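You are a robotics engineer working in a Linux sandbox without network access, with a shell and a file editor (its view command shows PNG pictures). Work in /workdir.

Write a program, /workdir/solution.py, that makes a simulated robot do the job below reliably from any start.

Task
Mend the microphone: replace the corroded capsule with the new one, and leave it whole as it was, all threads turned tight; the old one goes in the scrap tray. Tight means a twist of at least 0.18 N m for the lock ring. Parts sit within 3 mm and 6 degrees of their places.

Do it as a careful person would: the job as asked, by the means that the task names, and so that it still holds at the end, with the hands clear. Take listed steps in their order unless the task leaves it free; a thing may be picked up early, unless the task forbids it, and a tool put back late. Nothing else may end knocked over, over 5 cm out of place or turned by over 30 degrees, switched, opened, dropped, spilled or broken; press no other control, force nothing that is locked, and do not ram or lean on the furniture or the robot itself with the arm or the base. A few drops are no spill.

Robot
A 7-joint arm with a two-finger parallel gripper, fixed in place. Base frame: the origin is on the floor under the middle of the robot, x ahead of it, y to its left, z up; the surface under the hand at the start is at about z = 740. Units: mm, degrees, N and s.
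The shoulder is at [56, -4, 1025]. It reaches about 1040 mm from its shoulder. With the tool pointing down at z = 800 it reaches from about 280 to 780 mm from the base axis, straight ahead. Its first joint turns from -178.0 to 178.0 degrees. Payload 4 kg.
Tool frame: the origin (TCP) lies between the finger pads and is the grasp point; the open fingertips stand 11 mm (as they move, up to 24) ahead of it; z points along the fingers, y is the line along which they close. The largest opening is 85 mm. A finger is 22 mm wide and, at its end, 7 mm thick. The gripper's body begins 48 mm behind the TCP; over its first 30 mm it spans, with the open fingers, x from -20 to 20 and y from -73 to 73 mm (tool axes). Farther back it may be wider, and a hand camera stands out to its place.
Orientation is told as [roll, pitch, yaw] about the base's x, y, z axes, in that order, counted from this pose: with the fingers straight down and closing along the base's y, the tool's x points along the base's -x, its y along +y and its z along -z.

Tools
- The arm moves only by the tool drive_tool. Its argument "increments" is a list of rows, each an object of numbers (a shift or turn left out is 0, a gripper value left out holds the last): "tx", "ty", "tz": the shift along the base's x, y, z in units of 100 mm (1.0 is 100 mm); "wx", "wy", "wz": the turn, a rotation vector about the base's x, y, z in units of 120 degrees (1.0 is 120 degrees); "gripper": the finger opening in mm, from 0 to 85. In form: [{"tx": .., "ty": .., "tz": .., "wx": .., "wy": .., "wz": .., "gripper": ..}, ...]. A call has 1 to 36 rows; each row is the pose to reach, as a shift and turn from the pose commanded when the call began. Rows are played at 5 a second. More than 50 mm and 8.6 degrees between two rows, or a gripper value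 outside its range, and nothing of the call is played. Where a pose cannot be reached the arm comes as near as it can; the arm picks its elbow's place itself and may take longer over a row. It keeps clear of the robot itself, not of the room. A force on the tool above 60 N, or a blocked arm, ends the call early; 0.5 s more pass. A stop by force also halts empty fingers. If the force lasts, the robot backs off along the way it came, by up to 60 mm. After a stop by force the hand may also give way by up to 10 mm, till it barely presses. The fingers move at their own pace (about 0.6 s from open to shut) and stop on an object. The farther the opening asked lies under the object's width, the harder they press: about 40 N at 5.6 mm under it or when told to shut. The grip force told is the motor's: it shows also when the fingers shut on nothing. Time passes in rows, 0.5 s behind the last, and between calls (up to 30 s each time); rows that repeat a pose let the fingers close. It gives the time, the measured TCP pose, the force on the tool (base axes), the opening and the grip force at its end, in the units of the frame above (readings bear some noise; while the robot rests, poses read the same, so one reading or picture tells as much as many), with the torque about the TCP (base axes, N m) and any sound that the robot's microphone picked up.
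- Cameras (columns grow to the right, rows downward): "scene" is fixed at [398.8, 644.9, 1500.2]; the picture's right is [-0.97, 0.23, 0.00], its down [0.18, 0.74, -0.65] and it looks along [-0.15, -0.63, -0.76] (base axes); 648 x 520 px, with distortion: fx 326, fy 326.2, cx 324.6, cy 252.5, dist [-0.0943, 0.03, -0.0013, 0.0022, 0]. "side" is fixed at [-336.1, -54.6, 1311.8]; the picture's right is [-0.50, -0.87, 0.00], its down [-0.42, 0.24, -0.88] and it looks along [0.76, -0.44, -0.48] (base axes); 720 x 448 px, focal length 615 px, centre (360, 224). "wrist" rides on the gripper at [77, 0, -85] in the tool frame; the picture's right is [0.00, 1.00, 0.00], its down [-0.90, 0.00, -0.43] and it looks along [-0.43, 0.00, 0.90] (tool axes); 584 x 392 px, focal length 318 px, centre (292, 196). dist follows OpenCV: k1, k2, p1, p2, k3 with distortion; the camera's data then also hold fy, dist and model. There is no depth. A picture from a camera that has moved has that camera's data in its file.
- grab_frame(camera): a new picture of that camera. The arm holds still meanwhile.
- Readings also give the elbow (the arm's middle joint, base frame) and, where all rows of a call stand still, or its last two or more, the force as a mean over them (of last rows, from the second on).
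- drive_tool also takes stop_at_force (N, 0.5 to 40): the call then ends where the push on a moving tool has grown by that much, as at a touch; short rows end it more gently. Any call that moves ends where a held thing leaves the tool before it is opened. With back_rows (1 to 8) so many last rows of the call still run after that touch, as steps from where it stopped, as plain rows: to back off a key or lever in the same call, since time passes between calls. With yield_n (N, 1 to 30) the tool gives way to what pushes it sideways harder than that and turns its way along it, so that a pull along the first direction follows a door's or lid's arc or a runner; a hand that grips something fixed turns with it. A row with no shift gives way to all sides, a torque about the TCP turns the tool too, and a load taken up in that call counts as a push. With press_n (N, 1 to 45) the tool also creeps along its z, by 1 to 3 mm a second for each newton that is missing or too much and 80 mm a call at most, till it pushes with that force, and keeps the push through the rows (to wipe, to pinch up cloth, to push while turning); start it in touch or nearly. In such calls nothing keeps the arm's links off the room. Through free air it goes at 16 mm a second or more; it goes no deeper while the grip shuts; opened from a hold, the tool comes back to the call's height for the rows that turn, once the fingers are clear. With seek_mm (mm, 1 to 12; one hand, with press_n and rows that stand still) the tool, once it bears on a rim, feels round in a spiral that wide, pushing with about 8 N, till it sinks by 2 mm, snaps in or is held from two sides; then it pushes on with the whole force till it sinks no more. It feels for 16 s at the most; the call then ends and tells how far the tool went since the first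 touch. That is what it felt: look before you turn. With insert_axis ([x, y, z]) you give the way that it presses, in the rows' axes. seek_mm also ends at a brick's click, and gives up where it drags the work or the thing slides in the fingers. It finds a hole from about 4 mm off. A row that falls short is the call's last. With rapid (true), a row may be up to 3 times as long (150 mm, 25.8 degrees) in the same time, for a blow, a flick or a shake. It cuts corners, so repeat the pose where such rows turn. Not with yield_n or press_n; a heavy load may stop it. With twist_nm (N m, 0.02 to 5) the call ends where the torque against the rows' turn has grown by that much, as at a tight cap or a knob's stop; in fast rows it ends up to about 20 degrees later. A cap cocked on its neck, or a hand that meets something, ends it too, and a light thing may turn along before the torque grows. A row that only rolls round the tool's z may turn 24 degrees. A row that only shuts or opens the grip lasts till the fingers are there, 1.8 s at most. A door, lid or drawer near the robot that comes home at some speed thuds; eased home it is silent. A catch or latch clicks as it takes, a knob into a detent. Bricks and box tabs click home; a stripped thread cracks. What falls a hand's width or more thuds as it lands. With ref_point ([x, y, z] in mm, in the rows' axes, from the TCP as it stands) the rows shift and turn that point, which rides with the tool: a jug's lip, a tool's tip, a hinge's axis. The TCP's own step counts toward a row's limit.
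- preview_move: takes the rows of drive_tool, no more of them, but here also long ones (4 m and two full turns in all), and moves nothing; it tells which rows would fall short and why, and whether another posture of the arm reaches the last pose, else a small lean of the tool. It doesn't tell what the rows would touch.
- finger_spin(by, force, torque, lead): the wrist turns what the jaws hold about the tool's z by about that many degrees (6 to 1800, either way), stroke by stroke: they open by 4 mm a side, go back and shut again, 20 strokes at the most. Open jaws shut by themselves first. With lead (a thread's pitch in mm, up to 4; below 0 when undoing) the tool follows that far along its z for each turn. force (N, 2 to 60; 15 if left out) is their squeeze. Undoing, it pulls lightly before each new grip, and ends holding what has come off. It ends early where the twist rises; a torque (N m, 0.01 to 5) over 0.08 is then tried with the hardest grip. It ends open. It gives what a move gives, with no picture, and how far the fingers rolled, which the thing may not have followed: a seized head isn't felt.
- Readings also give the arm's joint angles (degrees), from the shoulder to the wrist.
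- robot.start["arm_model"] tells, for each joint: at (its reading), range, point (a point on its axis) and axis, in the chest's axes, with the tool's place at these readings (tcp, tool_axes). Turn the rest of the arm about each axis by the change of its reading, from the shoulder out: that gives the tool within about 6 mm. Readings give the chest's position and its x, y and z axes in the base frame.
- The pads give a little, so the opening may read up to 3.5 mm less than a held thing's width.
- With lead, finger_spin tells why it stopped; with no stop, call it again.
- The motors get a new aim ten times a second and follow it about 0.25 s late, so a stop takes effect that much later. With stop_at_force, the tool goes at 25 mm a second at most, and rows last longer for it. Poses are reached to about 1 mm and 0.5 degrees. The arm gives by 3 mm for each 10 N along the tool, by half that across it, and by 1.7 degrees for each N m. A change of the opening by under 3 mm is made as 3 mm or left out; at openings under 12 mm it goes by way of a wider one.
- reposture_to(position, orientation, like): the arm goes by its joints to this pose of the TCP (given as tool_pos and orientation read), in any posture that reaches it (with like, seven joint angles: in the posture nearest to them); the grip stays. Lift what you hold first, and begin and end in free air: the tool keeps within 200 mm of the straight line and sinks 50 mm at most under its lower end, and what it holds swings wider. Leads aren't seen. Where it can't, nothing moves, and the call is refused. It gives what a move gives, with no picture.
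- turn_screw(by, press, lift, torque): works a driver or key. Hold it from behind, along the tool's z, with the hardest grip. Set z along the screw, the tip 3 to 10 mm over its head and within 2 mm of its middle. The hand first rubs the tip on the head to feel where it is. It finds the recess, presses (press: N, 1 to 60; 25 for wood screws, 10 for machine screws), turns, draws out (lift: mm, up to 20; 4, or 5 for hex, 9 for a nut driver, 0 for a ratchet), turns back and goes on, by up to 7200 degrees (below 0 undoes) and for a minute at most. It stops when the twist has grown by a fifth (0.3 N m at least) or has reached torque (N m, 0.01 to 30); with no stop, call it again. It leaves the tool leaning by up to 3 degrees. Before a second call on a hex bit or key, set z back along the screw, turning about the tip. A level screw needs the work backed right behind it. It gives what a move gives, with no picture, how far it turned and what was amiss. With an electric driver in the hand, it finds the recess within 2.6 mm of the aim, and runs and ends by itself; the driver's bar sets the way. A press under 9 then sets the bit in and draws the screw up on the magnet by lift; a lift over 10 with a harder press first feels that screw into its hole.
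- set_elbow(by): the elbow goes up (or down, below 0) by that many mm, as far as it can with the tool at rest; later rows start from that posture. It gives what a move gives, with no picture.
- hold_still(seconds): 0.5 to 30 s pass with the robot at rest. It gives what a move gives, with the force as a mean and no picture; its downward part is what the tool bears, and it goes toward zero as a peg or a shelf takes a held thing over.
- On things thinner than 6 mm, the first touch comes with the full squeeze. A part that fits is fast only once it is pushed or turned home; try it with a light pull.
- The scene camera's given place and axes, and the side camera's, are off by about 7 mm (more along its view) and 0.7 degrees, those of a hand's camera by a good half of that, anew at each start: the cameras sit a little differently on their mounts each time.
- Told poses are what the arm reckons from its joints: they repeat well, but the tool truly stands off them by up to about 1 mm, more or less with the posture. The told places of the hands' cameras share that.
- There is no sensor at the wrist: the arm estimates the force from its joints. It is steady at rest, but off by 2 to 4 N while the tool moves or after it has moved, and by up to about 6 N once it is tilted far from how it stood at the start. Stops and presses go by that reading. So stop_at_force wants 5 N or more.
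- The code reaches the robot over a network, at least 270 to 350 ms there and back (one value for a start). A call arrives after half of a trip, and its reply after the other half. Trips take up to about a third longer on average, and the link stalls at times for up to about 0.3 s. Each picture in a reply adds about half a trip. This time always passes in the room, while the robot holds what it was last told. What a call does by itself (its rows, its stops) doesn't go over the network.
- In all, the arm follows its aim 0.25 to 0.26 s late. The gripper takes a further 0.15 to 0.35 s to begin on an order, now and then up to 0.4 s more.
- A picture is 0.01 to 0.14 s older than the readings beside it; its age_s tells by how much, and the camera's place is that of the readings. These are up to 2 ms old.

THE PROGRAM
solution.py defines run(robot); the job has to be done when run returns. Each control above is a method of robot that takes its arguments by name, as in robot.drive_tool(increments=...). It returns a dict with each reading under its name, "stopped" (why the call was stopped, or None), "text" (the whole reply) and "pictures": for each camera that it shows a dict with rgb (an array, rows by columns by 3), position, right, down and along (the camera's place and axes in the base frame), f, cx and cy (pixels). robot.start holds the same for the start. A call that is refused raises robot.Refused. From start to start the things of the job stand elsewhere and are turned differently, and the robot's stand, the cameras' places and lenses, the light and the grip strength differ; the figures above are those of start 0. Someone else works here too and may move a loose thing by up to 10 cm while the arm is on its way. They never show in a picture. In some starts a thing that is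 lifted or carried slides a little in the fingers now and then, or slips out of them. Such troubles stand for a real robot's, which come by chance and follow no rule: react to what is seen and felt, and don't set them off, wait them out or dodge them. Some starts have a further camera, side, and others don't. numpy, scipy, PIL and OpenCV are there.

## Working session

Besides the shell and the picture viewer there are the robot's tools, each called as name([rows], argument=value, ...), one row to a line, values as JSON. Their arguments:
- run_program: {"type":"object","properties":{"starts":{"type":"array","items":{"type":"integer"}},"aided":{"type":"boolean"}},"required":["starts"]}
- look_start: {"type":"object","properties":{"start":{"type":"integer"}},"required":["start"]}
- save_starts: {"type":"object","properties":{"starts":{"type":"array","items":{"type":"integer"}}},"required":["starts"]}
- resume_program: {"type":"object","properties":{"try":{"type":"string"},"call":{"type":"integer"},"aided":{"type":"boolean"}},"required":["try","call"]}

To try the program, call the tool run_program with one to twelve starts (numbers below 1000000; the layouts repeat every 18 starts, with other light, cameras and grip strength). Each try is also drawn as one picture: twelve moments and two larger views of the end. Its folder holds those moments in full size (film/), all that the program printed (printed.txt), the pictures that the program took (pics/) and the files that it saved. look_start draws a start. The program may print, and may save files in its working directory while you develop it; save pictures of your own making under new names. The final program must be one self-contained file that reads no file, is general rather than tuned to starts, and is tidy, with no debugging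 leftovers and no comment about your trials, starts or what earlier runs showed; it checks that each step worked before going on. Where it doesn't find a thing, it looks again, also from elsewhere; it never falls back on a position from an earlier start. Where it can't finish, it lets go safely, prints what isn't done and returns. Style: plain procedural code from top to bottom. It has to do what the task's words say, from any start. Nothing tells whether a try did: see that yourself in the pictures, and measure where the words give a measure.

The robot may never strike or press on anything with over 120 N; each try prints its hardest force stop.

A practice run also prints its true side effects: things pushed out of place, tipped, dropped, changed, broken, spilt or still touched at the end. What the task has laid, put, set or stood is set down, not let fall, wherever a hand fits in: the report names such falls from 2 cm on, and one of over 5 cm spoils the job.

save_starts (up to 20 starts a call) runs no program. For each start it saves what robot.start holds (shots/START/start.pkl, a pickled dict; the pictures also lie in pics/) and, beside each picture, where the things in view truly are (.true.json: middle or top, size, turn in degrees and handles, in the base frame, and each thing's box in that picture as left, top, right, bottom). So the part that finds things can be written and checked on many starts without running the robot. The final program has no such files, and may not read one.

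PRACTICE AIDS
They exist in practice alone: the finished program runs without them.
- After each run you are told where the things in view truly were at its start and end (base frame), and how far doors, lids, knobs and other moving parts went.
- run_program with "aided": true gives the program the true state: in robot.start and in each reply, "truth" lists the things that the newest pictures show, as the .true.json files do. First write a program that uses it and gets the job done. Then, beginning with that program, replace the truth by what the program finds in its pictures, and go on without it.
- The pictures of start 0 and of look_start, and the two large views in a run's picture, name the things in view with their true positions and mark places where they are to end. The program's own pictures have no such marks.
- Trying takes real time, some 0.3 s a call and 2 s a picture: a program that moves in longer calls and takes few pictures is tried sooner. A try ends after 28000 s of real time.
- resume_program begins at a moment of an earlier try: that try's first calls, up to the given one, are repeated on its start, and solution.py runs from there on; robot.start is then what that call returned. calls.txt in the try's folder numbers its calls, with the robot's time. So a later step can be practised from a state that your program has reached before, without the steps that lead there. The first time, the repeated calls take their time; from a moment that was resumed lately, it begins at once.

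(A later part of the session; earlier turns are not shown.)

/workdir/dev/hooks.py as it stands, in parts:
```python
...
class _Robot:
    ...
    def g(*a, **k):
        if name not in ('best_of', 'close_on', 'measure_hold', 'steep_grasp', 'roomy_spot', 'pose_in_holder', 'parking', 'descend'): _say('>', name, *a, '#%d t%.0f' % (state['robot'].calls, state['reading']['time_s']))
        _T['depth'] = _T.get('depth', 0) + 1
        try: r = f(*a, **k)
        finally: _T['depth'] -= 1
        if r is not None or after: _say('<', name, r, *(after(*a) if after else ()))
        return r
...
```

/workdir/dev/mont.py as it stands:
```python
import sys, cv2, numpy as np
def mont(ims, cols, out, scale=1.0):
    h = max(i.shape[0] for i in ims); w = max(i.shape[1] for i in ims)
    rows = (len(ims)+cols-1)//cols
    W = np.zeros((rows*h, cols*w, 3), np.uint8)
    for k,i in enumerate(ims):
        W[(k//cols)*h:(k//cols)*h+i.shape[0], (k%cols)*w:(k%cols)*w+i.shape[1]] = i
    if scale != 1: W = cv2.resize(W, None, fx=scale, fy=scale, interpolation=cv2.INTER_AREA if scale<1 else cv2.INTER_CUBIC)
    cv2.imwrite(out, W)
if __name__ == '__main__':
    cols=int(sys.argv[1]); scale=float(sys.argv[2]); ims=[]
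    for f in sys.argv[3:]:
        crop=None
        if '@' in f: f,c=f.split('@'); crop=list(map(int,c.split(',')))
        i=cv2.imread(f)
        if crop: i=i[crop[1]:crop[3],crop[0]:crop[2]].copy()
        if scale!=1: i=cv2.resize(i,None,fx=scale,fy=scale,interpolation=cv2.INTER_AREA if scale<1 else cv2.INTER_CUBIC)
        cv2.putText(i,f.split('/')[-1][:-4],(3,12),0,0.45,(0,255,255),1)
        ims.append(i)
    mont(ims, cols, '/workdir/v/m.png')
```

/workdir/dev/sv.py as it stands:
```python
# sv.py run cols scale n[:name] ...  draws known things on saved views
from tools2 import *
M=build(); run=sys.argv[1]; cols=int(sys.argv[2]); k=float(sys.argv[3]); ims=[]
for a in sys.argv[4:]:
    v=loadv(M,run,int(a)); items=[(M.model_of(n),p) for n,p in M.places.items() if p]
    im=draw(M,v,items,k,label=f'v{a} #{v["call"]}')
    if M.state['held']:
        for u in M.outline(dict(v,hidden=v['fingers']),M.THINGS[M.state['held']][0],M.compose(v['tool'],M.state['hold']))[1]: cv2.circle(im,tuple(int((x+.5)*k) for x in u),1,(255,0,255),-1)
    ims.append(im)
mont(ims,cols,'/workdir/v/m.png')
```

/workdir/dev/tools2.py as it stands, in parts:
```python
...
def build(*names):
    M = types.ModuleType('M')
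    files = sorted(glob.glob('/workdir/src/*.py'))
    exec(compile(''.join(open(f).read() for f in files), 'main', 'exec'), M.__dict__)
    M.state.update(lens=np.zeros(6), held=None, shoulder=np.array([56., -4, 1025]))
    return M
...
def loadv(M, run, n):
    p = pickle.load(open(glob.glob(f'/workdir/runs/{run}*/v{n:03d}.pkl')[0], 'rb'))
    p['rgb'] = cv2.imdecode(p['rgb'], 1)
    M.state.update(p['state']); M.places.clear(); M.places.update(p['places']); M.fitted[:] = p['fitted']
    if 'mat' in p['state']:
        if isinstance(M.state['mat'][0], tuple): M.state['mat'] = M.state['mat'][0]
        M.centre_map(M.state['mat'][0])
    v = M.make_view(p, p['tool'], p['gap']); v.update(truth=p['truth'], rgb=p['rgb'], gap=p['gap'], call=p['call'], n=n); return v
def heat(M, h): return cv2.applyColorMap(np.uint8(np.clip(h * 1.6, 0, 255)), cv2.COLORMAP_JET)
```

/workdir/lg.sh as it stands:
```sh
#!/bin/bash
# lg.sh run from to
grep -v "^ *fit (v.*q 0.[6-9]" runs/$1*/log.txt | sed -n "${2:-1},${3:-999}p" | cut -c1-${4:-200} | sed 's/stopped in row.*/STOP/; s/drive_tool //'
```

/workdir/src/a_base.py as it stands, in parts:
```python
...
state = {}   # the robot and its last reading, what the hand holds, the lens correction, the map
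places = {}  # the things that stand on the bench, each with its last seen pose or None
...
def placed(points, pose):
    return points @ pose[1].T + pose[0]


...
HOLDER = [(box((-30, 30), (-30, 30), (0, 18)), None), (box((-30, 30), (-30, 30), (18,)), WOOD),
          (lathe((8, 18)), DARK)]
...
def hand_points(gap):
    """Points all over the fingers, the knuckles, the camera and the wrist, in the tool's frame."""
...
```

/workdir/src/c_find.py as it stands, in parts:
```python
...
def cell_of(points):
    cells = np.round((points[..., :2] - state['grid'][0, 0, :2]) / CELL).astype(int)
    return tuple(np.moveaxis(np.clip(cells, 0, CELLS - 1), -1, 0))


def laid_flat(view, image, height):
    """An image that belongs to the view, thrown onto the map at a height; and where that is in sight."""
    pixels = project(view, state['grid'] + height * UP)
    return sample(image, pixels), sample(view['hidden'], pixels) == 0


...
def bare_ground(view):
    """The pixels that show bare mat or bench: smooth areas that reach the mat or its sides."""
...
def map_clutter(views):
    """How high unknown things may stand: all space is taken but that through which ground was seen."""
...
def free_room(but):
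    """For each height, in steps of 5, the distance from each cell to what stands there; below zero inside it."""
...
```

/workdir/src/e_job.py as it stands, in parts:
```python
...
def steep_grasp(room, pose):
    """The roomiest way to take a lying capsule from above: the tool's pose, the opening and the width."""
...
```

run_program(starts=[1,4,5,7,8,11], aided=true)

```text
start 1: the program ran to its end; ended at 738 s after 270 calls; force stops 0; side effects: none; picture: runs/020_start1/film.png
truly, at the start (base frame, mm): studio microphone middle [385.0, -309.0, 783.0], turned -139.0 degrees; foam windshield middle [385.0, -309.0, 862.0], turned -139.0 degrees; capsule middle [275.0, -491.0, 750.0], turned -58.0 degrees; lock ring middle [385.0, -309.0, 820.0], turned -139.0 degrees; scrap tray top [573.0, -255.0, 744.0], turned 45.0 degrees; master tape middle [88.0, -428.0, 748.0], turned -132.0 degrees; safety tape middle [153.0, -493.0, 748.0], turned -139.0 degrees; label middle [290.0, -609.0, 815.0], turned -135.0 degrees; capsule holder middle [350.0, -463.0, 749.0], turned -135.0 degrees; drive middle [217.0, -557.0, 748.0], turned -133.0 degrees
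truly, at the end (base frame, mm): studio microphone middle [386.0, -310.0, 783.0], turned -140.0 degrees; foam windshield middle [387.0, -310.0, 862.0], turned -143.0 degrees; capsule middle [385.0, -310.0, 841.0], turned 40.0 degrees; lock ring middle [386.0, -310.0, 820.0], turned 26.0 degrees; corroded capsule middle [559.0, -271.0, 754.0], turned -46.0 degrees; scrap tray top [573.0, -255.0, 744.0], turned 45.0 degrees; capsule holder middle [350.0, -463.0, 749.0], turned -135.0 degrees; scrap tray middle [573.0, -255.0, 751.0], turned -135.0 degrees; leaflet middle [622.0, -493.0, 873.0], turned -133.0 degrees; label middle [290.0, -609.0, 815.0], turned -135.0 degrees; fuse cap middle [555.0, -117.0, 753.0], turned -135.0 degrees; screening can middle [650.0, -212.0, 769.0], turned -135.0 degrees; pointer knob middle [601.0, -163.0, 748.0], turned -135.0 degrees; terminal nut middle [509.0, -71.0, 748.0], turned -135.0 degrees; terminal nut middle [467.0, -28.0, 748.0], turned -135.0 degrees; safety tape middle [153.0, -493.0, 748.0], turned -139.0 degrees
truly, parts that move: mailer left inner wall turns from 90 (shut) to 0 (open) degrees: 0 at the start, 0 to 0 on the way, 0 at the end; mailer left wall top turns from 90 (shut) to 0 (open) degrees: 0 at the start, 0 to 0 on the way, 0 at the end; mailer left back ear turns from 90 (shut) to 0 (open) degrees: 0 at the start, 0 to 0 on the way, 0 at the end; mailer left outer wall turns from 90 (shut) to 0 (open) degrees: -0 at the start, -0 to -0 on the way, -0 at the end; mailer left lid wing turns from 90 (shut) to 0 (open) degrees: 0 at the start, 0 to 0 on the way, 0 at the end
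calls 270 pics 64 sim 738.0 real 616

start 4: the program ran to its end; ended at 714 s after 255 calls; force stops 0; side effects: none; picture: runs/020_start4/film.png
truly, at the start (base frame, mm): studio microphone middle [439.0, -397.0, 783.0], turned -134.0 degrees; foam windshield middle [439.0, -397.0, 862.0], turned -134.0 degrees; capsule middle [352.0, -570.0, 750.0], turned -104.0 degrees; lock ring middle [439.0, -397.0, 820.0], turned -134.0 degrees; scrap tray top [643.0, -325.0, 744.0], turned 45.0 degrees; fuse cap middle [626.0, -187.0, 753.0], turned -135.0 degrees; terminal nut middle [580.0, -141.0, 748.0], turned -135.0 degrees; terminal nut middle [537.0, -99.0, 748.0], turned -135.0 degrees; scrap tray middle [643.0, -325.0, 751.0], turned -135.0 degrees; pointer knob middle [672.0, -233.0, 748.0], turned -135.0 degrees; screening can middle [721.0, -283.0, 769.0], turned -135.0 degrees; lamp lens middle [629.0, -92.0, 749.0], turned -135.0 degrees; pointer knob middle [675.0, -138.0, 748.0], turned -135.0 degrees; pointer knob middle [721.0, -184.0, 748.0], turned -135.0 degrees; screening can middle [771.0, -233.0, 769.0], turned -135.0 degrees; capsule holder middle [421.0, -534.0, 749.0], turned -135.0 degrees
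truly, at the end (base frame, mm): studio microphone middle [438.0, -396.0, 783.0], turned -134.0 degrees; foam windshield middle [438.0, -397.0, 862.0], turned -133.0 degrees; capsule middle [438.0, -396.0, 841.0], turned -134.0 degrees; lock ring middle [438.0, -396.0, 820.0], turned 35.0 degrees; corroded capsule middle [625.0, -343.0, 754.0], turned 135.0 degrees; scrap tray top [643.0, -326.0, 744.0], turned 45.0 degrees; capsule holder middle [421.0, -534.0, 749.0], turned -135.0 degrees; leaflet middle [695.0, -542.0, 873.0], turned -137.0 degrees; scrap tray middle [643.0, -326.0, 751.0], turned -135.0 degrees; label middle [361.0, -679.0, 815.0], turned -135.0 degrees; safety tape middle [224.0, -564.0, 748.0], turned -139.0 degrees; fuse cap middle [626.0, -187.0, 753.0], turned -135.0 degrees; drive middle [288.0, -627.0, 748.0], turned -133.0 degrees; screening can middle [721.0, -283.0, 769.0], turned -135.0 degrees; pointer knob middle [672.0, -233.0, 748.0], turned -135.0 degrees; label feeder middle [390.0, -708.0, 777.0], turned -135.0 degrees
truly, parts that move: mailer left inner wall turns from 90 (shut) to 0 (open) degrees: 0 at the start, 0 to 0 on the way, 0 at the end; mailer left wall top turns from 90 (shut) to 0 (open) degrees: 0 at the start, 0 to 0 on the way, 0 at the end; mailer left outer wall turns from 90 (shut) to 0 (open) degrees: -0 at the start, -0 to -0 on the way, -0 at the end; mailer left back ear turns from 90 (shut) to 0 (open) degrees: 0 at the start, 0 to 0 on the way, 0 at the end; mailer left lid wing turns from 90 (shut) to 0 (open) degrees: 0 at the start, 0 to 0 on the way, 0 at the end; mailer back wall turns from 90 (shut) to 0 (open) degrees: -0 at the start, -0 to -0 on the way, -0 at the end; mailer lid turns from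 90 (shut) to 0 (open) degrees: -0 at the start, -0 to -0 on the way, -0 at the end; mailer left front ear turns from 90 (shut) to 0 (open) degrees: -0 at the start, -0 to -0 on the way, -0 at the end
calls 255 pics 61 sim 713.7 real 587

start 5: the program ran to its end; ended at 263 s after 123 calls; force stops 0; side effects: none; picture: runs/020_start5/film.png
truly, at the start (base frame, mm): studio microphone middle [417.0, -305.0, 783.0], turned -132.0 degrees; foam windshield middle [417.0, -305.0, 862.0], turned -132.0 degrees; capsule middle [305.0, -494.0, 750.0], turned 41.0 degrees; lock ring middle [417.0, -305.0, 820.0], turned -132.0 degrees; scrap tray top [537.0, -219.0, 744.0], turned 45.0 degrees; scrap tray middle [537.0, -219.0, 751.0], turned -135.0 degrees; fuse cap middle [520.0, -81.0, 753.0], turned -135.0 degrees; screening can middle [615.0, -177.0, 769.0], turned -135.0 degrees; pointer knob middle [566.0, -127.0, 748.0], turned -135.0 degrees; terminal nut middle [474.0, -35.0, 748.0], turned -135.0 degrees; leaflet middle [557.0, -442.0, 873.0], turned -136.0 degrees; terminal nut middle [431.0, 7.0, 748.0], turned -135.0 degrees; screening can middle [665.0, -127.0, 769.0], turned -135.0 degrees; pointer knob middle [569.0, -32.0, 748.0], turned -135.0 degrees; pointer knob middle [615.0, -78.0, 748.0], turned -135.0 degrees; lamp lens middle [523.0, 14.0, 749.0], turned -135.0 degrees
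truly, at the end (base frame, mm): studio microphone middle [417.0, -305.0, 783.0], turned -132.0 degrees; foam windshield middle [417.0, -305.0, 862.0], turned -132.0 degrees; capsule middle [305.0, -494.0, 750.0], turned 41.0 degrees; lock ring middle [417.0, -305.0, 820.0], turned -132.0 degrees; scrap tray top [537.0, -219.0, 744.0], turned 45.0 degrees; capsule holder middle [322.0, -430.0, 749.0], turned -133.0 degrees; label middle [255.0, -573.0, 815.0], turned -135.0 degrees; label feeder middle [284.0, -602.0, 777.0], turned -135.0 degrees; drive middle [182.0, -521.0, 748.0], turned -133.0 degrees; safety tape middle [118.0, -457.0, 748.0], turned -139.0 degrees; leaflet middle [557.0, -442.0, 873.0], turned -136.0 degrees; master tape middle [53.0, -392.0, 748.0], turned -132.0 degrees; mailer left inner wall middle [8.0, -520.0, 741.0], turned to 0.0 degrees (shut 90.0, open 0.0); mailer left wall top middle [-18.0, -546.0, 741.0], turned to 0.0 degrees (shut 90.0, open 0.0); mailer left back ear middle [7.0, -645.0, 741.0], turned to 0.0 degrees (shut 90.0, open 0.0); mailer left outer wall middle [-45.0, -573.0, 741.0], turned to -0.0 degrees (shut 90.0, open 0.0)
truly, parts that move: mailer left inner wall turns from 90 (shut) to 0 (open) degrees: 0 at the start, 0 to 0 on the way, 0 at the end; mailer left wall top turns from 90 (shut) to 0 (open) degrees: 0 at the start, 0 to 0 on the way, 0 at the end; mailer left lid wing turns from 90 (shut) to 0 (open) degrees: 0 at the start, 0 to 0 on the way, 0 at the end; mailer left back ear turns from 90 (shut) to 0 (open) degrees: 0 at the start, 0 to 0 on the way, 0 at the end; mailer left outer wall turns from 90 (shut) to 0 (open) degrees: -0 at the start, -0 to -0 on the way, -0 at the end
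ule
    raise RuntimeError('the new capsule could not be stood up')
RuntimeError: the new capsule could not be stood up

calls 123 pics 36 sim 263.3 real 140

start 7: the program ran to its end; ended at 732 s after 254 calls; force stops 0; side effects: none; picture: runs/020_start7/film.png
truly, at the start (base frame, mm): studio microphone middle [517.0, -248.0, 783.0], turned -145.0 degrees; foam windshield middle [517.0, -248.0, 862.0], turned -145.0 degrees; capsule middle [361.0, -395.0, 750.0], turned -48.0 degrees; lock ring middle [517.0, -248.0, 820.0], turned -145.0 degrees; scrap tray top [679.0, -148.0, 744.0], turned 45.0 degrees; master tape middle [194.0, -322.0, 748.0], turned -132.0 degrees; safety tape middle [260.0, -387.0, 748.0], turned -139.0 degrees; label middle [396.0, -502.0, 815.0], turned -135.0 degrees; drive middle [323.0, -450.0, 748.0], turned -133.0 degrees; capsule holder middle [456.0, -357.0, 749.0], turned -135.0 degrees; mailer left inner wall middle [150.0, -449.0, 741.0], turned to 0.0 degrees (shut 90.0, open 0.0)
truly, at the end (base frame, mm): studio microphone middle [516.0, -248.0, 783.0], turned -148.0 degrees; foam windshield middle [517.0, -247.0, 862.0], turned -148.0 degrees; capsule middle [516.0, -247.0, 841.0], turned -148.0 degrees; lock ring middle [516.0, -248.0, 820.0], turned 15.0 degrees; corroded capsule middle [662.0, -165.0, 754.0], turned -45.0 degrees; scrap tray top [679.0, -149.0, 744.0], turned 45.0 degrees; capsule holder middle [456.0, -357.0, 749.0], turned -135.0 degrees; leaflet middle [770.0, -337.0, 873.0], turned -133.0 degrees; scrap tray middle [679.0, -149.0, 751.0], turned -135.0 degrees; label middle [396.0, -502.0, 815.0], turned -135.0 degrees; screening can middle [757.0, -106.0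, 769.0], turned -135.0 degrees; pointer knob middle [707.0, -57.0, 748.0], turned -135.0 degrees; fuse cap middle [661.0, -11.0, 753.0], turned -135.0 degrees; label feeder middle [425.0, -531.0, 777.0], turned -135.0 degrees; drive middle [323.0, -450.0, 748.0], turned -133.0 degrees; safety tape middle [260.0, -387.0, 748.0], turned -139.0 degrees
truly, parts that move: mailer left inner wall turns from 90 (shut) to 0 (open) degrees: 0 at the start, 0 to 0 on the way, 0 at the end; mailer left wall top turns from 90 (shut) to 0 (open) degrees: 0 at the start, 0 to 0 on the way, 0 at the end; mailer left back ear turns from 90 (shut) to 0 (open) degrees: 0 at the start, 0 to 0 on the way, 0 at the end; mailer left outer wall turns from 90 (shut) to 0 (open) degrees: -0 at the start, -0 to -0 on the way, -0 at the end; mailer left lid wing turns from 90 (shut) to 0 (open) degrees: 0 at the start, 0 to 0 on the way, 0 at the end
calls 254 pics 61 sim 731.8 real 601

start 8: the program ran to its end; ended at 606 s after 237 calls; force stops 0; side effects: none; picture: runs/020_start8/film.png
truly, at the start (base frame, mm): studio microphone middle [159.0, -611.0, 783.0], turned -172.0 degrees; foam windshield middle [159.0, -611.0, 862.0], turned -172.0 degrees; capsule middle [17.0, -761.0, 750.0], turned 24.0 degrees; lock ring middle [159.0, -611.0, 820.0], turned -172.0 degrees; scrap tray top [325.0, -685.0, 744.0], turned 0.0 degrees; terminal nut middle [410.0, -450.0, 748.0], turned 180.0 degrees; terminal nut middle [410.0, -510.0, 748.0], turned 180.0 degrees; fuse cap middle [410.0, -575.0, 753.0], turned 180.0 degrees; lamp lens middle [480.0, -510.0, 749.0], turned 180.0 degrees; scrap tray middle [325.0, -685.0, 751.0], turned 180.0 degrees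; pointer knob middle [410.0, -640.0, 748.0], turned -180.0 degrees; pointer knob middle [480.0, -575.0, 748.0], turned -180.0 degrees
truly, at the end (base frame, mm): studio microphone middle [159.0, -611.0, 783.0], turned -172.0 degrees; mesh basket middle [158.0, -611.0, 850.0], turned -172.0 degrees; foam windshield middle [275.0, -548.0, 768.0], turned -160.0 degrees; capsule middle [158.0, -611.0, 841.0], turned 8.0 degrees; lock ring middle [89.0, -410.0, 748.0], turned -180.0 degrees; corroded capsule middle [301.0, -687.0, 754.0], turned -91.0 degrees; scrap tray top [325.0, -685.0, 744.0], turned 0.0 degrees; capsule holder middle [20.0, -675.0, 749.0], turned 180.0 degrees; master tape middle [-140.0, -465.0, 748.0], turned -177.0 degrees; safety tape middle [-140.0, -557.0, 748.0], turned 176.0 degrees; drive middle [-140.0, -647.0, 748.0], turned -178.0 degrees; label middle [-125.0, -736.0, 815.0], turned 180.0 degrees; scrap tray middle [325.0, -685.0, 751.0], turned 180.0 degrees; label feeder middle [-125.0, -776.0, 777.0], turned 180.0 degrees; terminal nut middle [410.0, -510.0, 748.0], turned 180.0 degrees; fuse cap middle [410.0, -575.0, 753.0], turned 180.0 degrees
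truly, parts that move: mailer left inner wall turns from 90 (shut) to 0 (open) degrees: 0 at the start, 0 to 0 on the way, 0 at the end; mailer left wall top turns from 90 (shut) to 0 (open) degrees: 0 at the start, 0 to 0 on the way, 0 at the end; mailer left lid wing turns from 90 (shut) to 0 (open) degrees: 0 at the start, 0 to 0 on the way, 0 at the end; mailer left back ear turns from 90 (shut) to 0 (open) degrees: 0 at the start, 0 to 0 on the way, 0 at the end; mailer left outer wall turns from 90 (shut) to 0 (open) degrees: -0 at the start, -0 to -0 on the way, -0 at the end; mailer left front ear turns from 90 (shut) to 0 (open) degrees: -0 at the start, -0 to -0 on the way, -0 at the end
ution.py", line 679, in locate
    raise RuntimeError(f'the {name} was not found')
RuntimeError: the ring was not found

calls 237 pics 70 sim 605.5 real 440

start 11: the program ran to its end; ended at 265 s after 122 calls; force stops 0; side effects: none; picture: runs/020_start11/film.png
truly, at the start (base frame, mm): studio microphone middle [476.0, -290.0, 783.0], turned -133.0 degrees; foam windshield middle [476.0, -290.0, 862.0], turned -133.0 degrees; capsule middle [314.0, -395.0, 750.0], turned -143.0 degrees; lock ring middle [476.0, -290.0, 820.0], turned -133.0 degrees; scrap tray top [643.0, -184.0, 744.0], turned 45.0 degrees; terminal nut middle [580.0, 0.0, 748.0], turned -135.0 degrees; fuse cap middle [626.0, -46.0, 753.0], turned -135.0 degrees; terminal nut middle [537.0, 42.0, 748.0], turned -135.0 degrees; scrap tray middle [643.0, -184.0, 751.0], turned -135.0 degrees; pointer knob middle [672.0, -92.0, 748.0], turned -135.0 degrees; lamp lens middle [629.0, 49.0, 749.0], turned -135.0 degrees; screening can middle [721.0, -142.0, 769.0],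 turned -135.0 degrees; pointer knob middle [675.0, 3.0, 748.0], turned -135.0 degrees; pointer knob middle [721.0, -43.0, 748.0], turned -135.0 degrees; screening can middle [771.0, -92.0, 769.0], turned -135.0 degrees; capsule holder middle [311.0, -327.0, 749.0], turned -140.0 degrees
truly, at the end (base frame, mm): studio microphone middle [476.0, -290.0, 783.0], turned -133.0 degrees; foam windshield middle [476.0, -290.0, 862.0], turned -133.0 degrees; capsule middle [314.0, -395.0, 750.0], turned -143.0 degrees; lock ring middle [476.0, -290.0, 820.0], turned -133.0 degrees; scrap tray top [643.0, -184.0, 744.0], turned 45.0 degrees; capsule holder middle [315.0, -327.0, 749.0], turned -139.0 degrees; safety tape middle [224.0, -422.0, 748.0], turned -139.0 degrees; drive middle [288.0, -486.0, 748.0], turned -133.0 degrees; label middle [361.0, -538.0, 815.0], turned -135.0 degrees; master tape middle [159.0, -357.0, 748.0], turned -132.0 degrees; label feeder middle [389.0, -566.0, 777.0], turned -135.0 degrees; mailer left inner wall middle [114.0, -485.0, 741.0], turned to 0.0 degrees (shut 90.0, open 0.0); mailer left wall top middle [88.0, -511.0, 741.0], turned to 0.0 degrees (shut 90.0, open 0.0); mailer left outer wall middle [61.0, -538.0, 741.0], turned to -0.0 degrees (shut 90.0, open 0.0); mailer left back ear middle [113.0, -609.0, 741.0], turned to 0.0 degrees (shut 90.0, open 0.0); mailer left lid wing middle [170.0, -676.0, 741.0], turned to 0.0 degrees (shut 90.0, open 0.0)
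truly, parts that move: mailer left inner wall turns from 90 (shut) to 0 (open) degrees: 0 at the start, 0 to 0 on the way, 0 at the end; mailer left wall top turns from 90 (shut) to 0 (open) degrees: 0 at the start, 0 to 0 on the way, 0 at the end; mailer left outer wall turns from 90 (shut) to 0 (open) degrees: -0 at the start, -0 to -0 on the way, -0 at the end; mailer left back ear turns from 90 (shut) to 0 (open) degrees: 0 at the start, 0 to 0 on the way, 0 at the end; mailer left front ear turns from 90 (shut) to 0 (open) degrees: -0 at the start, -0 to -0 on the way, -0 at the end; mailer left lid wing turns from 90 (shut) to 0 (open) degrees: 0 at the start, 0 to 0 on the way, 0 at the end; mailer back wall turns from 90 (shut) to 0 (open) degrees: -0 at the start, -0 to -0 on the way, -0 at the end
ule
    raise RuntimeError('the new capsule could not be stood up')
RuntimeError: the new capsule could not be stood up

calls 122 pics 36 sim 265.1 real 138
```

```bash
cd /workdir; grep -H '!!' runs/020*/log.txt | cut -c6-220
```

```text
020_start1/log.txt:      !! SLID foam #261 in tool [-0.2  0.1  4.5] -> [-0.2  0.1  1.4] T [386.0, -310.0, 871.0] y-143.0 t1 tool <[ 386.2 -310.1  872.4] yaw -43.8 tilt 0.1> gap 57.20
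020_start11/log.txt:      !! MOVED holder #121 [ 311. -327.  749.] -> T [315.0, -327.0, 749.0] y-139.0 t0 tool <[ 310.2 -389.1  779.8] yaw -35.9 tilt 0.2>
020_start4/log.txt:      !! SLID new capsule #57 in tool [ 8.9  0.6 25. ] -> [ 9.3 -0.  22.3] T [258.0, -368.0, 756.0] y113.0 t89 tool <[ 266.1 -363.4  778.3] yaw -151.2 tilt 0.3> gap 32.80
020_start4/log.txt:    !! SLID ring #224 in tool [ 0.6 -0.6 15.8] -> [-0.4  0.  18.7] T [438.0, -396.0, 820.0] y35.0 t0 tool <[ 437.4 -396.   838.7] yaw -179.6 tilt 0.5> gap 57.30
020_start4/log.txt:      !! SLID foam #245 in tool [ 0.6 -0.1  4.2] -> [ 0.6 -0.2  1.3] T [438.0, -397.0, 906.0] y-133.0 t1 tool <[ 437.4 -396.7  907.3] yaw -46.6 tilt 0.1> gap 56.80
020_start5/log.txt:      !! MOVED holder #85 [ 315. -428.  749.] -> T [318.0, -430.0, 749.0] y-134.0 t0 tool <[ 292.4 -477.6  782.1] yaw -48.4 tilt 9.8>
020_start5/log.txt:      !! MOVED holder #122 [ 318. -430.  749.] -> T [322.0, -430.0, 749.0] y-133.0 t0 tool <[ 291.8 -478.4  775.7] yaw -48.4 tilt 9.8>
020_start7/log.txt:      !! SLID foam #246 in tool [ 0.5 -0.4  3.4] -> [ 0.8 -0.6  0.4] T [517.0, -247.0, 863.0] y-148.0 t0 tool <[ 516.  -247.1  863.4] yaw -28.5 tilt 0.2> gap 57.80
020_start8/log.txt:  !! MOVED ring #193 [  74. -508.  748.] -> T [85.0, -441.0, 748.0] y-180.0 t0 tool <[  74.5 -509.3  807.8] yaw -88.2 tilt 0.1>
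020_start8/log.txt:    !! MOVED ring #195 [  85. -441.  748.] -> T [89.0, -410.0, 748.0] y-180.0 t0 tool <[  74.2 -509.1  945. ] yaw -88.2 tilt 0.3>
```

```bash
cd /workdir && ./lg.sh 020_start5 3 24 190; echo; ./lg.sh 020_start11 3 22 190; echo; grep -A22 "put_back ring" runs/020_start8/log.txt | cut -c1-190
```

```text
< find_microphone None [-2.9  2.   1.2  0.2 -0.  -0.1] <[ 350.9 -245.   740. ] yaw -45.1 tilt 0.0>
> survey #20 t41
  search holder <[ 314.6 -426.1  740. ] yaw 134.9 tilt 0.0> [0.89, 0.89] T [315.0, -428.0, 749.0] y-135.0 t0
  search tray <[ 535.7 -217.4  740. ] yaw 45.2 tilt 0.0> [0.64, 0.64] 
  search new capsule <[ 310.5 -498.4  749. ] yaw 41.4 tilt 81.3> [0.71, 0.69, 0.37, 0.37, 0.37] T [305.0, -494.0, 750.0] y41.0 t100
> stand_capsule #27 t55
  > locate new capsule True #27 t55
  < locate (v13, v14) <[ 310.2 -499.3  749. ] yaw 41.2 tilt 80.5> T [305.0, -494.0, 750.0] y41.0 t100
  < best_of (-3.9922504, <[ 291.8 -478.2  767.3] yaw -48.8 tilt 10.0>, 36, 24)
  < best_of (-5.57, <[ 300.9 -345.   749. ] yaw -38.8 tilt 80.5>)
  fit (v15) moved [ 0.5 -0.1  0. ] turn [-0.  -0.   0.5] q 0.58
      #37 {'stop_at_force': 7} t 79.80 [291.6, -478.5, 782.1] F [0.3, -0.8, 2.8] Mz 0.03 gap 35.60 0.20 [] STOP
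      #38 {'stop_at_force': 7} t 81.10 [291.4, -478.7, 782.1] F [0.7, -0.3, 3.5] Mz 0.19 gap 35.60 0.00 [] STOP
    < descend 14.84
  < close_on False hold None world None  gap 35.60 0.00
  > locate new capsule True #39 t82
  < locate (v16, v17) <[ 310.4 -499.6  749. ] yaw 41.0 tilt 80.3> T [305.0, -494.0, 750.0] y41.0 t100
  < best_of (-3.9922504, <[ 292.  -478.4  767.3] yaw -49.0 tilt 10.0>, 36, 24)
  < best_of (-5.57, <[ 300.9 -345.   749. ] yaw -39.0 tilt 80.3>)
      #49 {'stop_at_force': 7} t 105.20 [292.4, -478.1, 782.2] F [0.0, 0.0, 1.7] Mz 0.13 gap 35.60 0.00 [] STOP
      #50 {'stop_at_force': 7} t 106.60 [292.6, -478.2, 782.2] F [0.9, 0.3, 1.4] Mz 0.13 gap 35.60 0.00 [] STOP
    < descend 14.94

< find_microphone None [-1.  -0.2 -5.6  0.1  0.1 -0.1] <[ 468.8 -220.9  740. ] yaw -44.9 tilt 0.0>
> survey #20 t43
  search holder <[ 313.3 -325.7  740. ] yaw 130.1 tilt 0.0> [0.79, 0.79, 0.17, 0.16, 0.16] 
  search tray <[ 644.7 -182.5  740. ] yaw 45.0 tilt 0.0> [0.66, 0.66] T [643.0, -184.0, 751.0] y-135.0 t0
  search new capsule <[ 310.7 -387.8  749. ] yaw -143.0 tilt 81.8> [0.68, 0.65, 0.33, 0.32, 0.32] T [314.0, -395.0, 750.0] y-143.0 t100
> stand_capsule #27 t58
  > locate new capsule True #27 t58
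  < locate (v13, v14) <[ 310.4 -388.9  749. ] yaw -141.8 tilt 72.3> T [314.0, -395.0, 750.0] y-143.0 t100
  < best_of (2.1666665, <[ 310.4 -388.9  765.7] yaw -36.8 tilt 0.0>, 46, 33)
  < best_of (26.44, <[ 368.8 -195.9  749. ] yaw -21.8 tilt 72.3>)
  fit (v15) moved [0.2 0.1 0. ] turn [-0.   0.   0.2] q 0.51
      #36 {'stop_at_force': 7} t 81.90 [310.4, -388.8, 780.1] F [-0.9, 0.5, 1.8] Mz -0.04 gap 46.40 0.00 [] STOP
      #37 {'stop_at_force': 7} t 83.20 [310.7, -389.3, 780.1] F [-0.1, -0.2, 0.3] Mz -0.01 gap 46.40 0.10 [] STOP
    < descend 14.40
  < close_on False hold None world None  gap 46.40 0.10
  > locate new capsule True #38 t84
  < locate (v16, v17) <[ 310.7 -388.9  749. ] yaw -143.9 tilt 72.8> T [314.0, -395.0, 750.0] y-143.0 t100
  < best_of (3.1666665, <[ 310.7 -388.9  765.7] yaw -38.9 tilt 0.0>, 46, 33)
  < best_of (26.44, <[ 368.8 -195.9  749. ] yaw -23.9 tilt 72.8>)
  fit (v18) moved [-0.1  0.1  0. ] turn [0.  0.  2.7] q 0.52

> put_back ring #190 t508
  > locate ring #190 t508
    fit (v49) moved [-0.5 -1.   0. ] turn [0. 0. 0.] q 0.78
  < locate (v49) <[  74.2 -509.1  740. ] yaw -7.1 tilt 0.0> T [74.0, -508.0, 748.0] y-179.0 t0
  < best_of (15, <[  74.2 -509.1  764. ] yaw -88.4 tilt 0.0>)
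  !! MOVED ring #193 [  74. -508.  748.] -> T [85.0, -441.0, 748.0] y-180.0 t0 tool <[  74.5 -509.3  807.8] yaw -88.2 tilt 0.1>
  fit (v50) moved [-0.2  1.5  0. ] turn [0. 0. 0.] q 0.01
  > locate ring #194 t514
    !! MOVED ring #195 [  85. -441.  748.] -> T [89.0, -410.0, 748.0] y-180.0 t0 tool <[  74.2 -509.1  945. ] yaw -88.2 tilt 0.3>
    fit (v51) moved [-0.  0.  0.] turn [0. 0. 0.] q 0.00
    > survey 1.00 #196 t516
      fit (v52, v53, v54) moved [0.2 0.2 0. ] turn [0. 0. 0.] q 0.88
      fit (v52, v53, v54) moved [0.9 0.4 0. ] turn [ 0.  0. -0.] q 0.93
      fit (v52, v53, v54) moved [-0.3  0.7  0. ] turn [ 0.   0.  -0.1] q 0.68
      fit (v52, v53, v54) moved [ 0.3 -0.8  0. ] turn [0. 0. 0.] q 0.88
      fit (v52, v53, v54) moved [ 0. -0.  0.] turn [0. 0. 0.] q 0.00
      search ring None [0.24, 0.22, 0.19, 0.18, 0.17] T [89.0, -410.0, 748.0] y-180.0 t0
    fit (v55) moved [-0.3 -0.9  0. ] turn [0. 0. 0.] q 0.00
    > survey 1.00 #204 t531
      fit (v56, v57, v58) moved [0.2 0.2 0. ] turn [0. 0. 0.] q 0.88
      fit (v56, v57, v58) moved [0.9 0.4 0. ] turn [ 0.   0.  -0.1] q 0.91
      fit (v56, v57, v58) moved [-0.5  1.1  0. ] turn [ 0.   0.  -0.2] q 0.68
      fit (v56, v57, v58) moved [ 0.2 -0.9  0. ] turn [0. 0. 0.] q 0.86
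```

```bash
cd /workdir/dev && python sv.py 020_start5 3 1 13 14 15 && cp ../v/m.png ../v/a.png && python sv.py 020_start11 3 1 13 14 15 && cp ../v/m.png ../v/b.png && python sv.py 020_start8 3 1 56 57 58 && cp ../v/m.png ../v/c.png && python - <<'EOF'
import cv2,numpy as np
cv2.imwrite('/workdir/v/m.png',np.vstack([cv2.imread(f'/workdir/v/{n}.png') for n in 'abc']))
EOF
```

```text
(no output)
```

View /workdir/v/m.png

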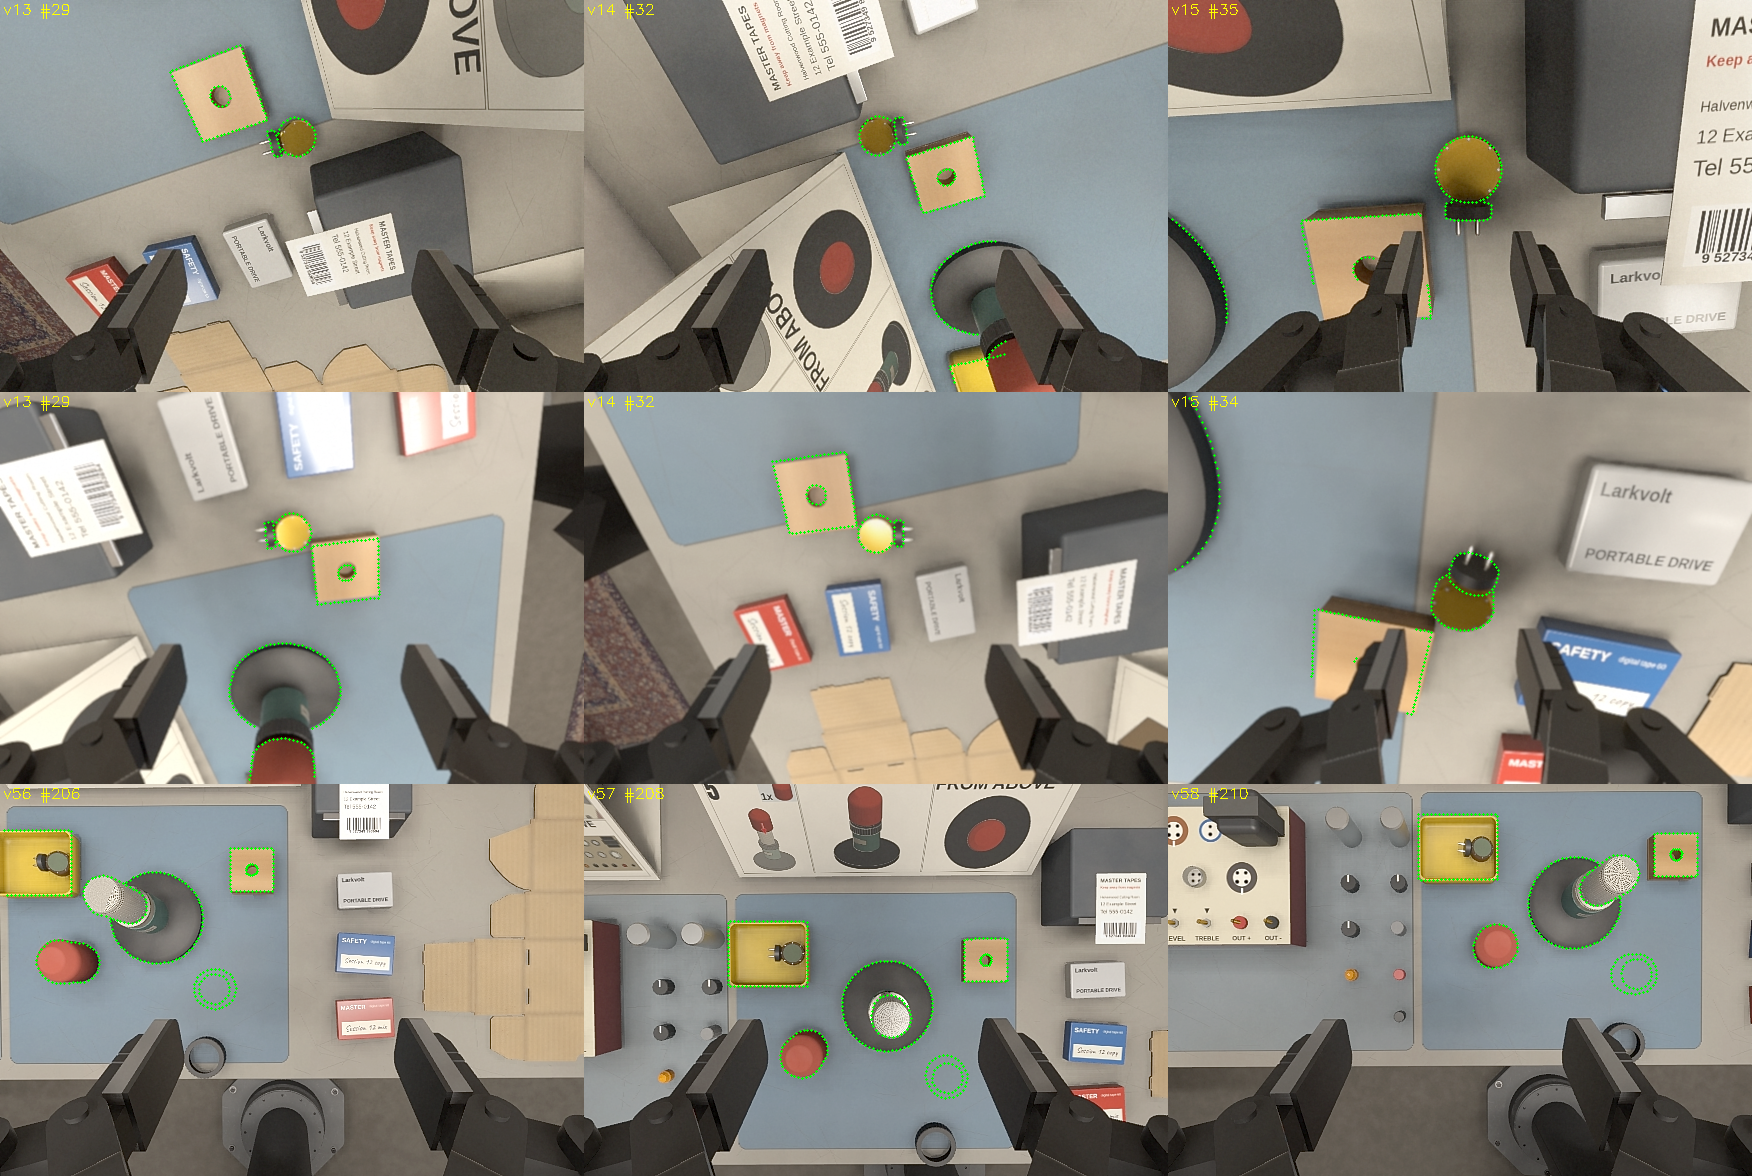

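```bash
cd /workdir/dev && cat > t10.py <<'EOF'
from tools2 import *
np.set_printoptions(precision=1,suppress=True)
M=build(); ims=[]
for run in sys.argv[1:]:
    sv=[loadv(M,run,n) for n in (10,11,12)]; close=[loadv(M,run,n) for n in (13,14)]; v15=loadv(M,run,15)
    M.map_clutter(close+sv); pose=M.places['new capsule']; room=M.free_room(['new capsule'])
    tool,op,w=M.steep_grasp(room,pose)
    c=np.array(M.cell_of(pose[0])); sl=(slice(c[0]-50,c[0]+50),slice(c[1]-50,c[1]+50))
    h=np.minimum(M.state['clutter'],159)
    im=cv2.resize(M.heat(M,h[sl]),None,fx=4,fy=4,interpolation=cv2.INTER_NEAREST)
    rgb=cv2.resize(np.uint8(M.laid_flat(close[0],close[0]['image'],0)[0][sl][...,::-1]),None,fx=4,fy=4)
    def dots(P,col):
        for p in P:
            u=((p[:2]-M.state['grid'][0,0,:2])/2.5-c+50+.5)*4
            for I in (im,rgb): cv2.circle(I,(int(u[1]),int(u[0])),1,col,-1)
    P=M.hand_points(op); dots(M.placed(P[P[:,2]>10],tool),(255,255,255))
    for pts,_ in M.CAPSULE: dots(M.placed(pts,pose),(0,255,255))
    dots(M.placed(M.HOLDER[0][0],M.places['holder']),(0,255,0))
    m=close[0]; g=M.bare_ground(m); 
    ims+=[rgb,im,cv2.resize(np.uint8(m['rgb'][...,::-1]*(0.35+0.65*g[...,None])),(596,400))]
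mont(ims,3,'/workdir/v/m.png')
EOF
python t10.py 020_start5 020_start11 020_start8
```

```text
Traceback (most recent call last):
  File "/workdir/dev/t10.py", line 10, in <module>
    im=cv2.resize(M.heat(M,h[sl]),None,fx=4,fy=4,interpolation=cv2.INTER_NEAREST)
                  ^^^^^^
AttributeError: module 'M' has no attribute 'heat'
```

View /workdir/v/m.png

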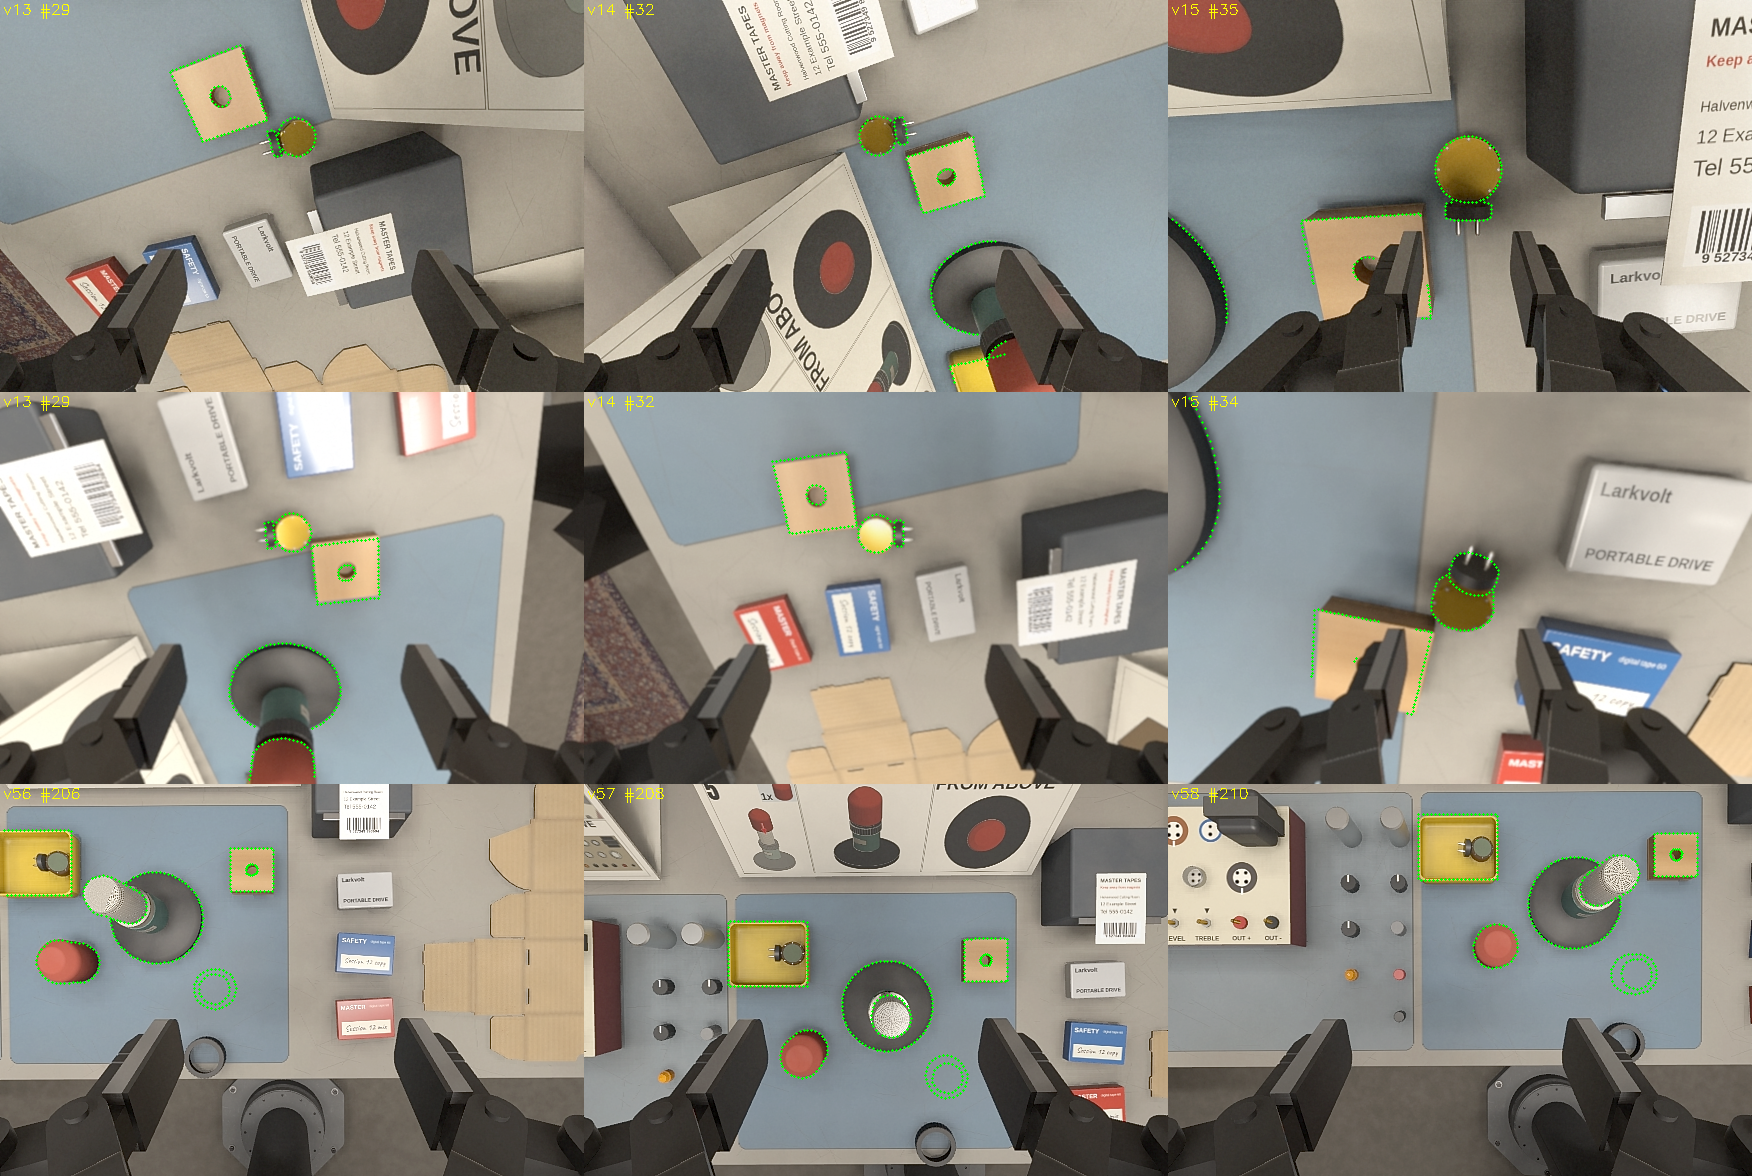

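```bash
cd /workdir/dev && sed -i 's/M.heat(M/heat(M/' t10.py && python t10.py 020_start5 020_start11 020_start8
```

```text
(no output)
```

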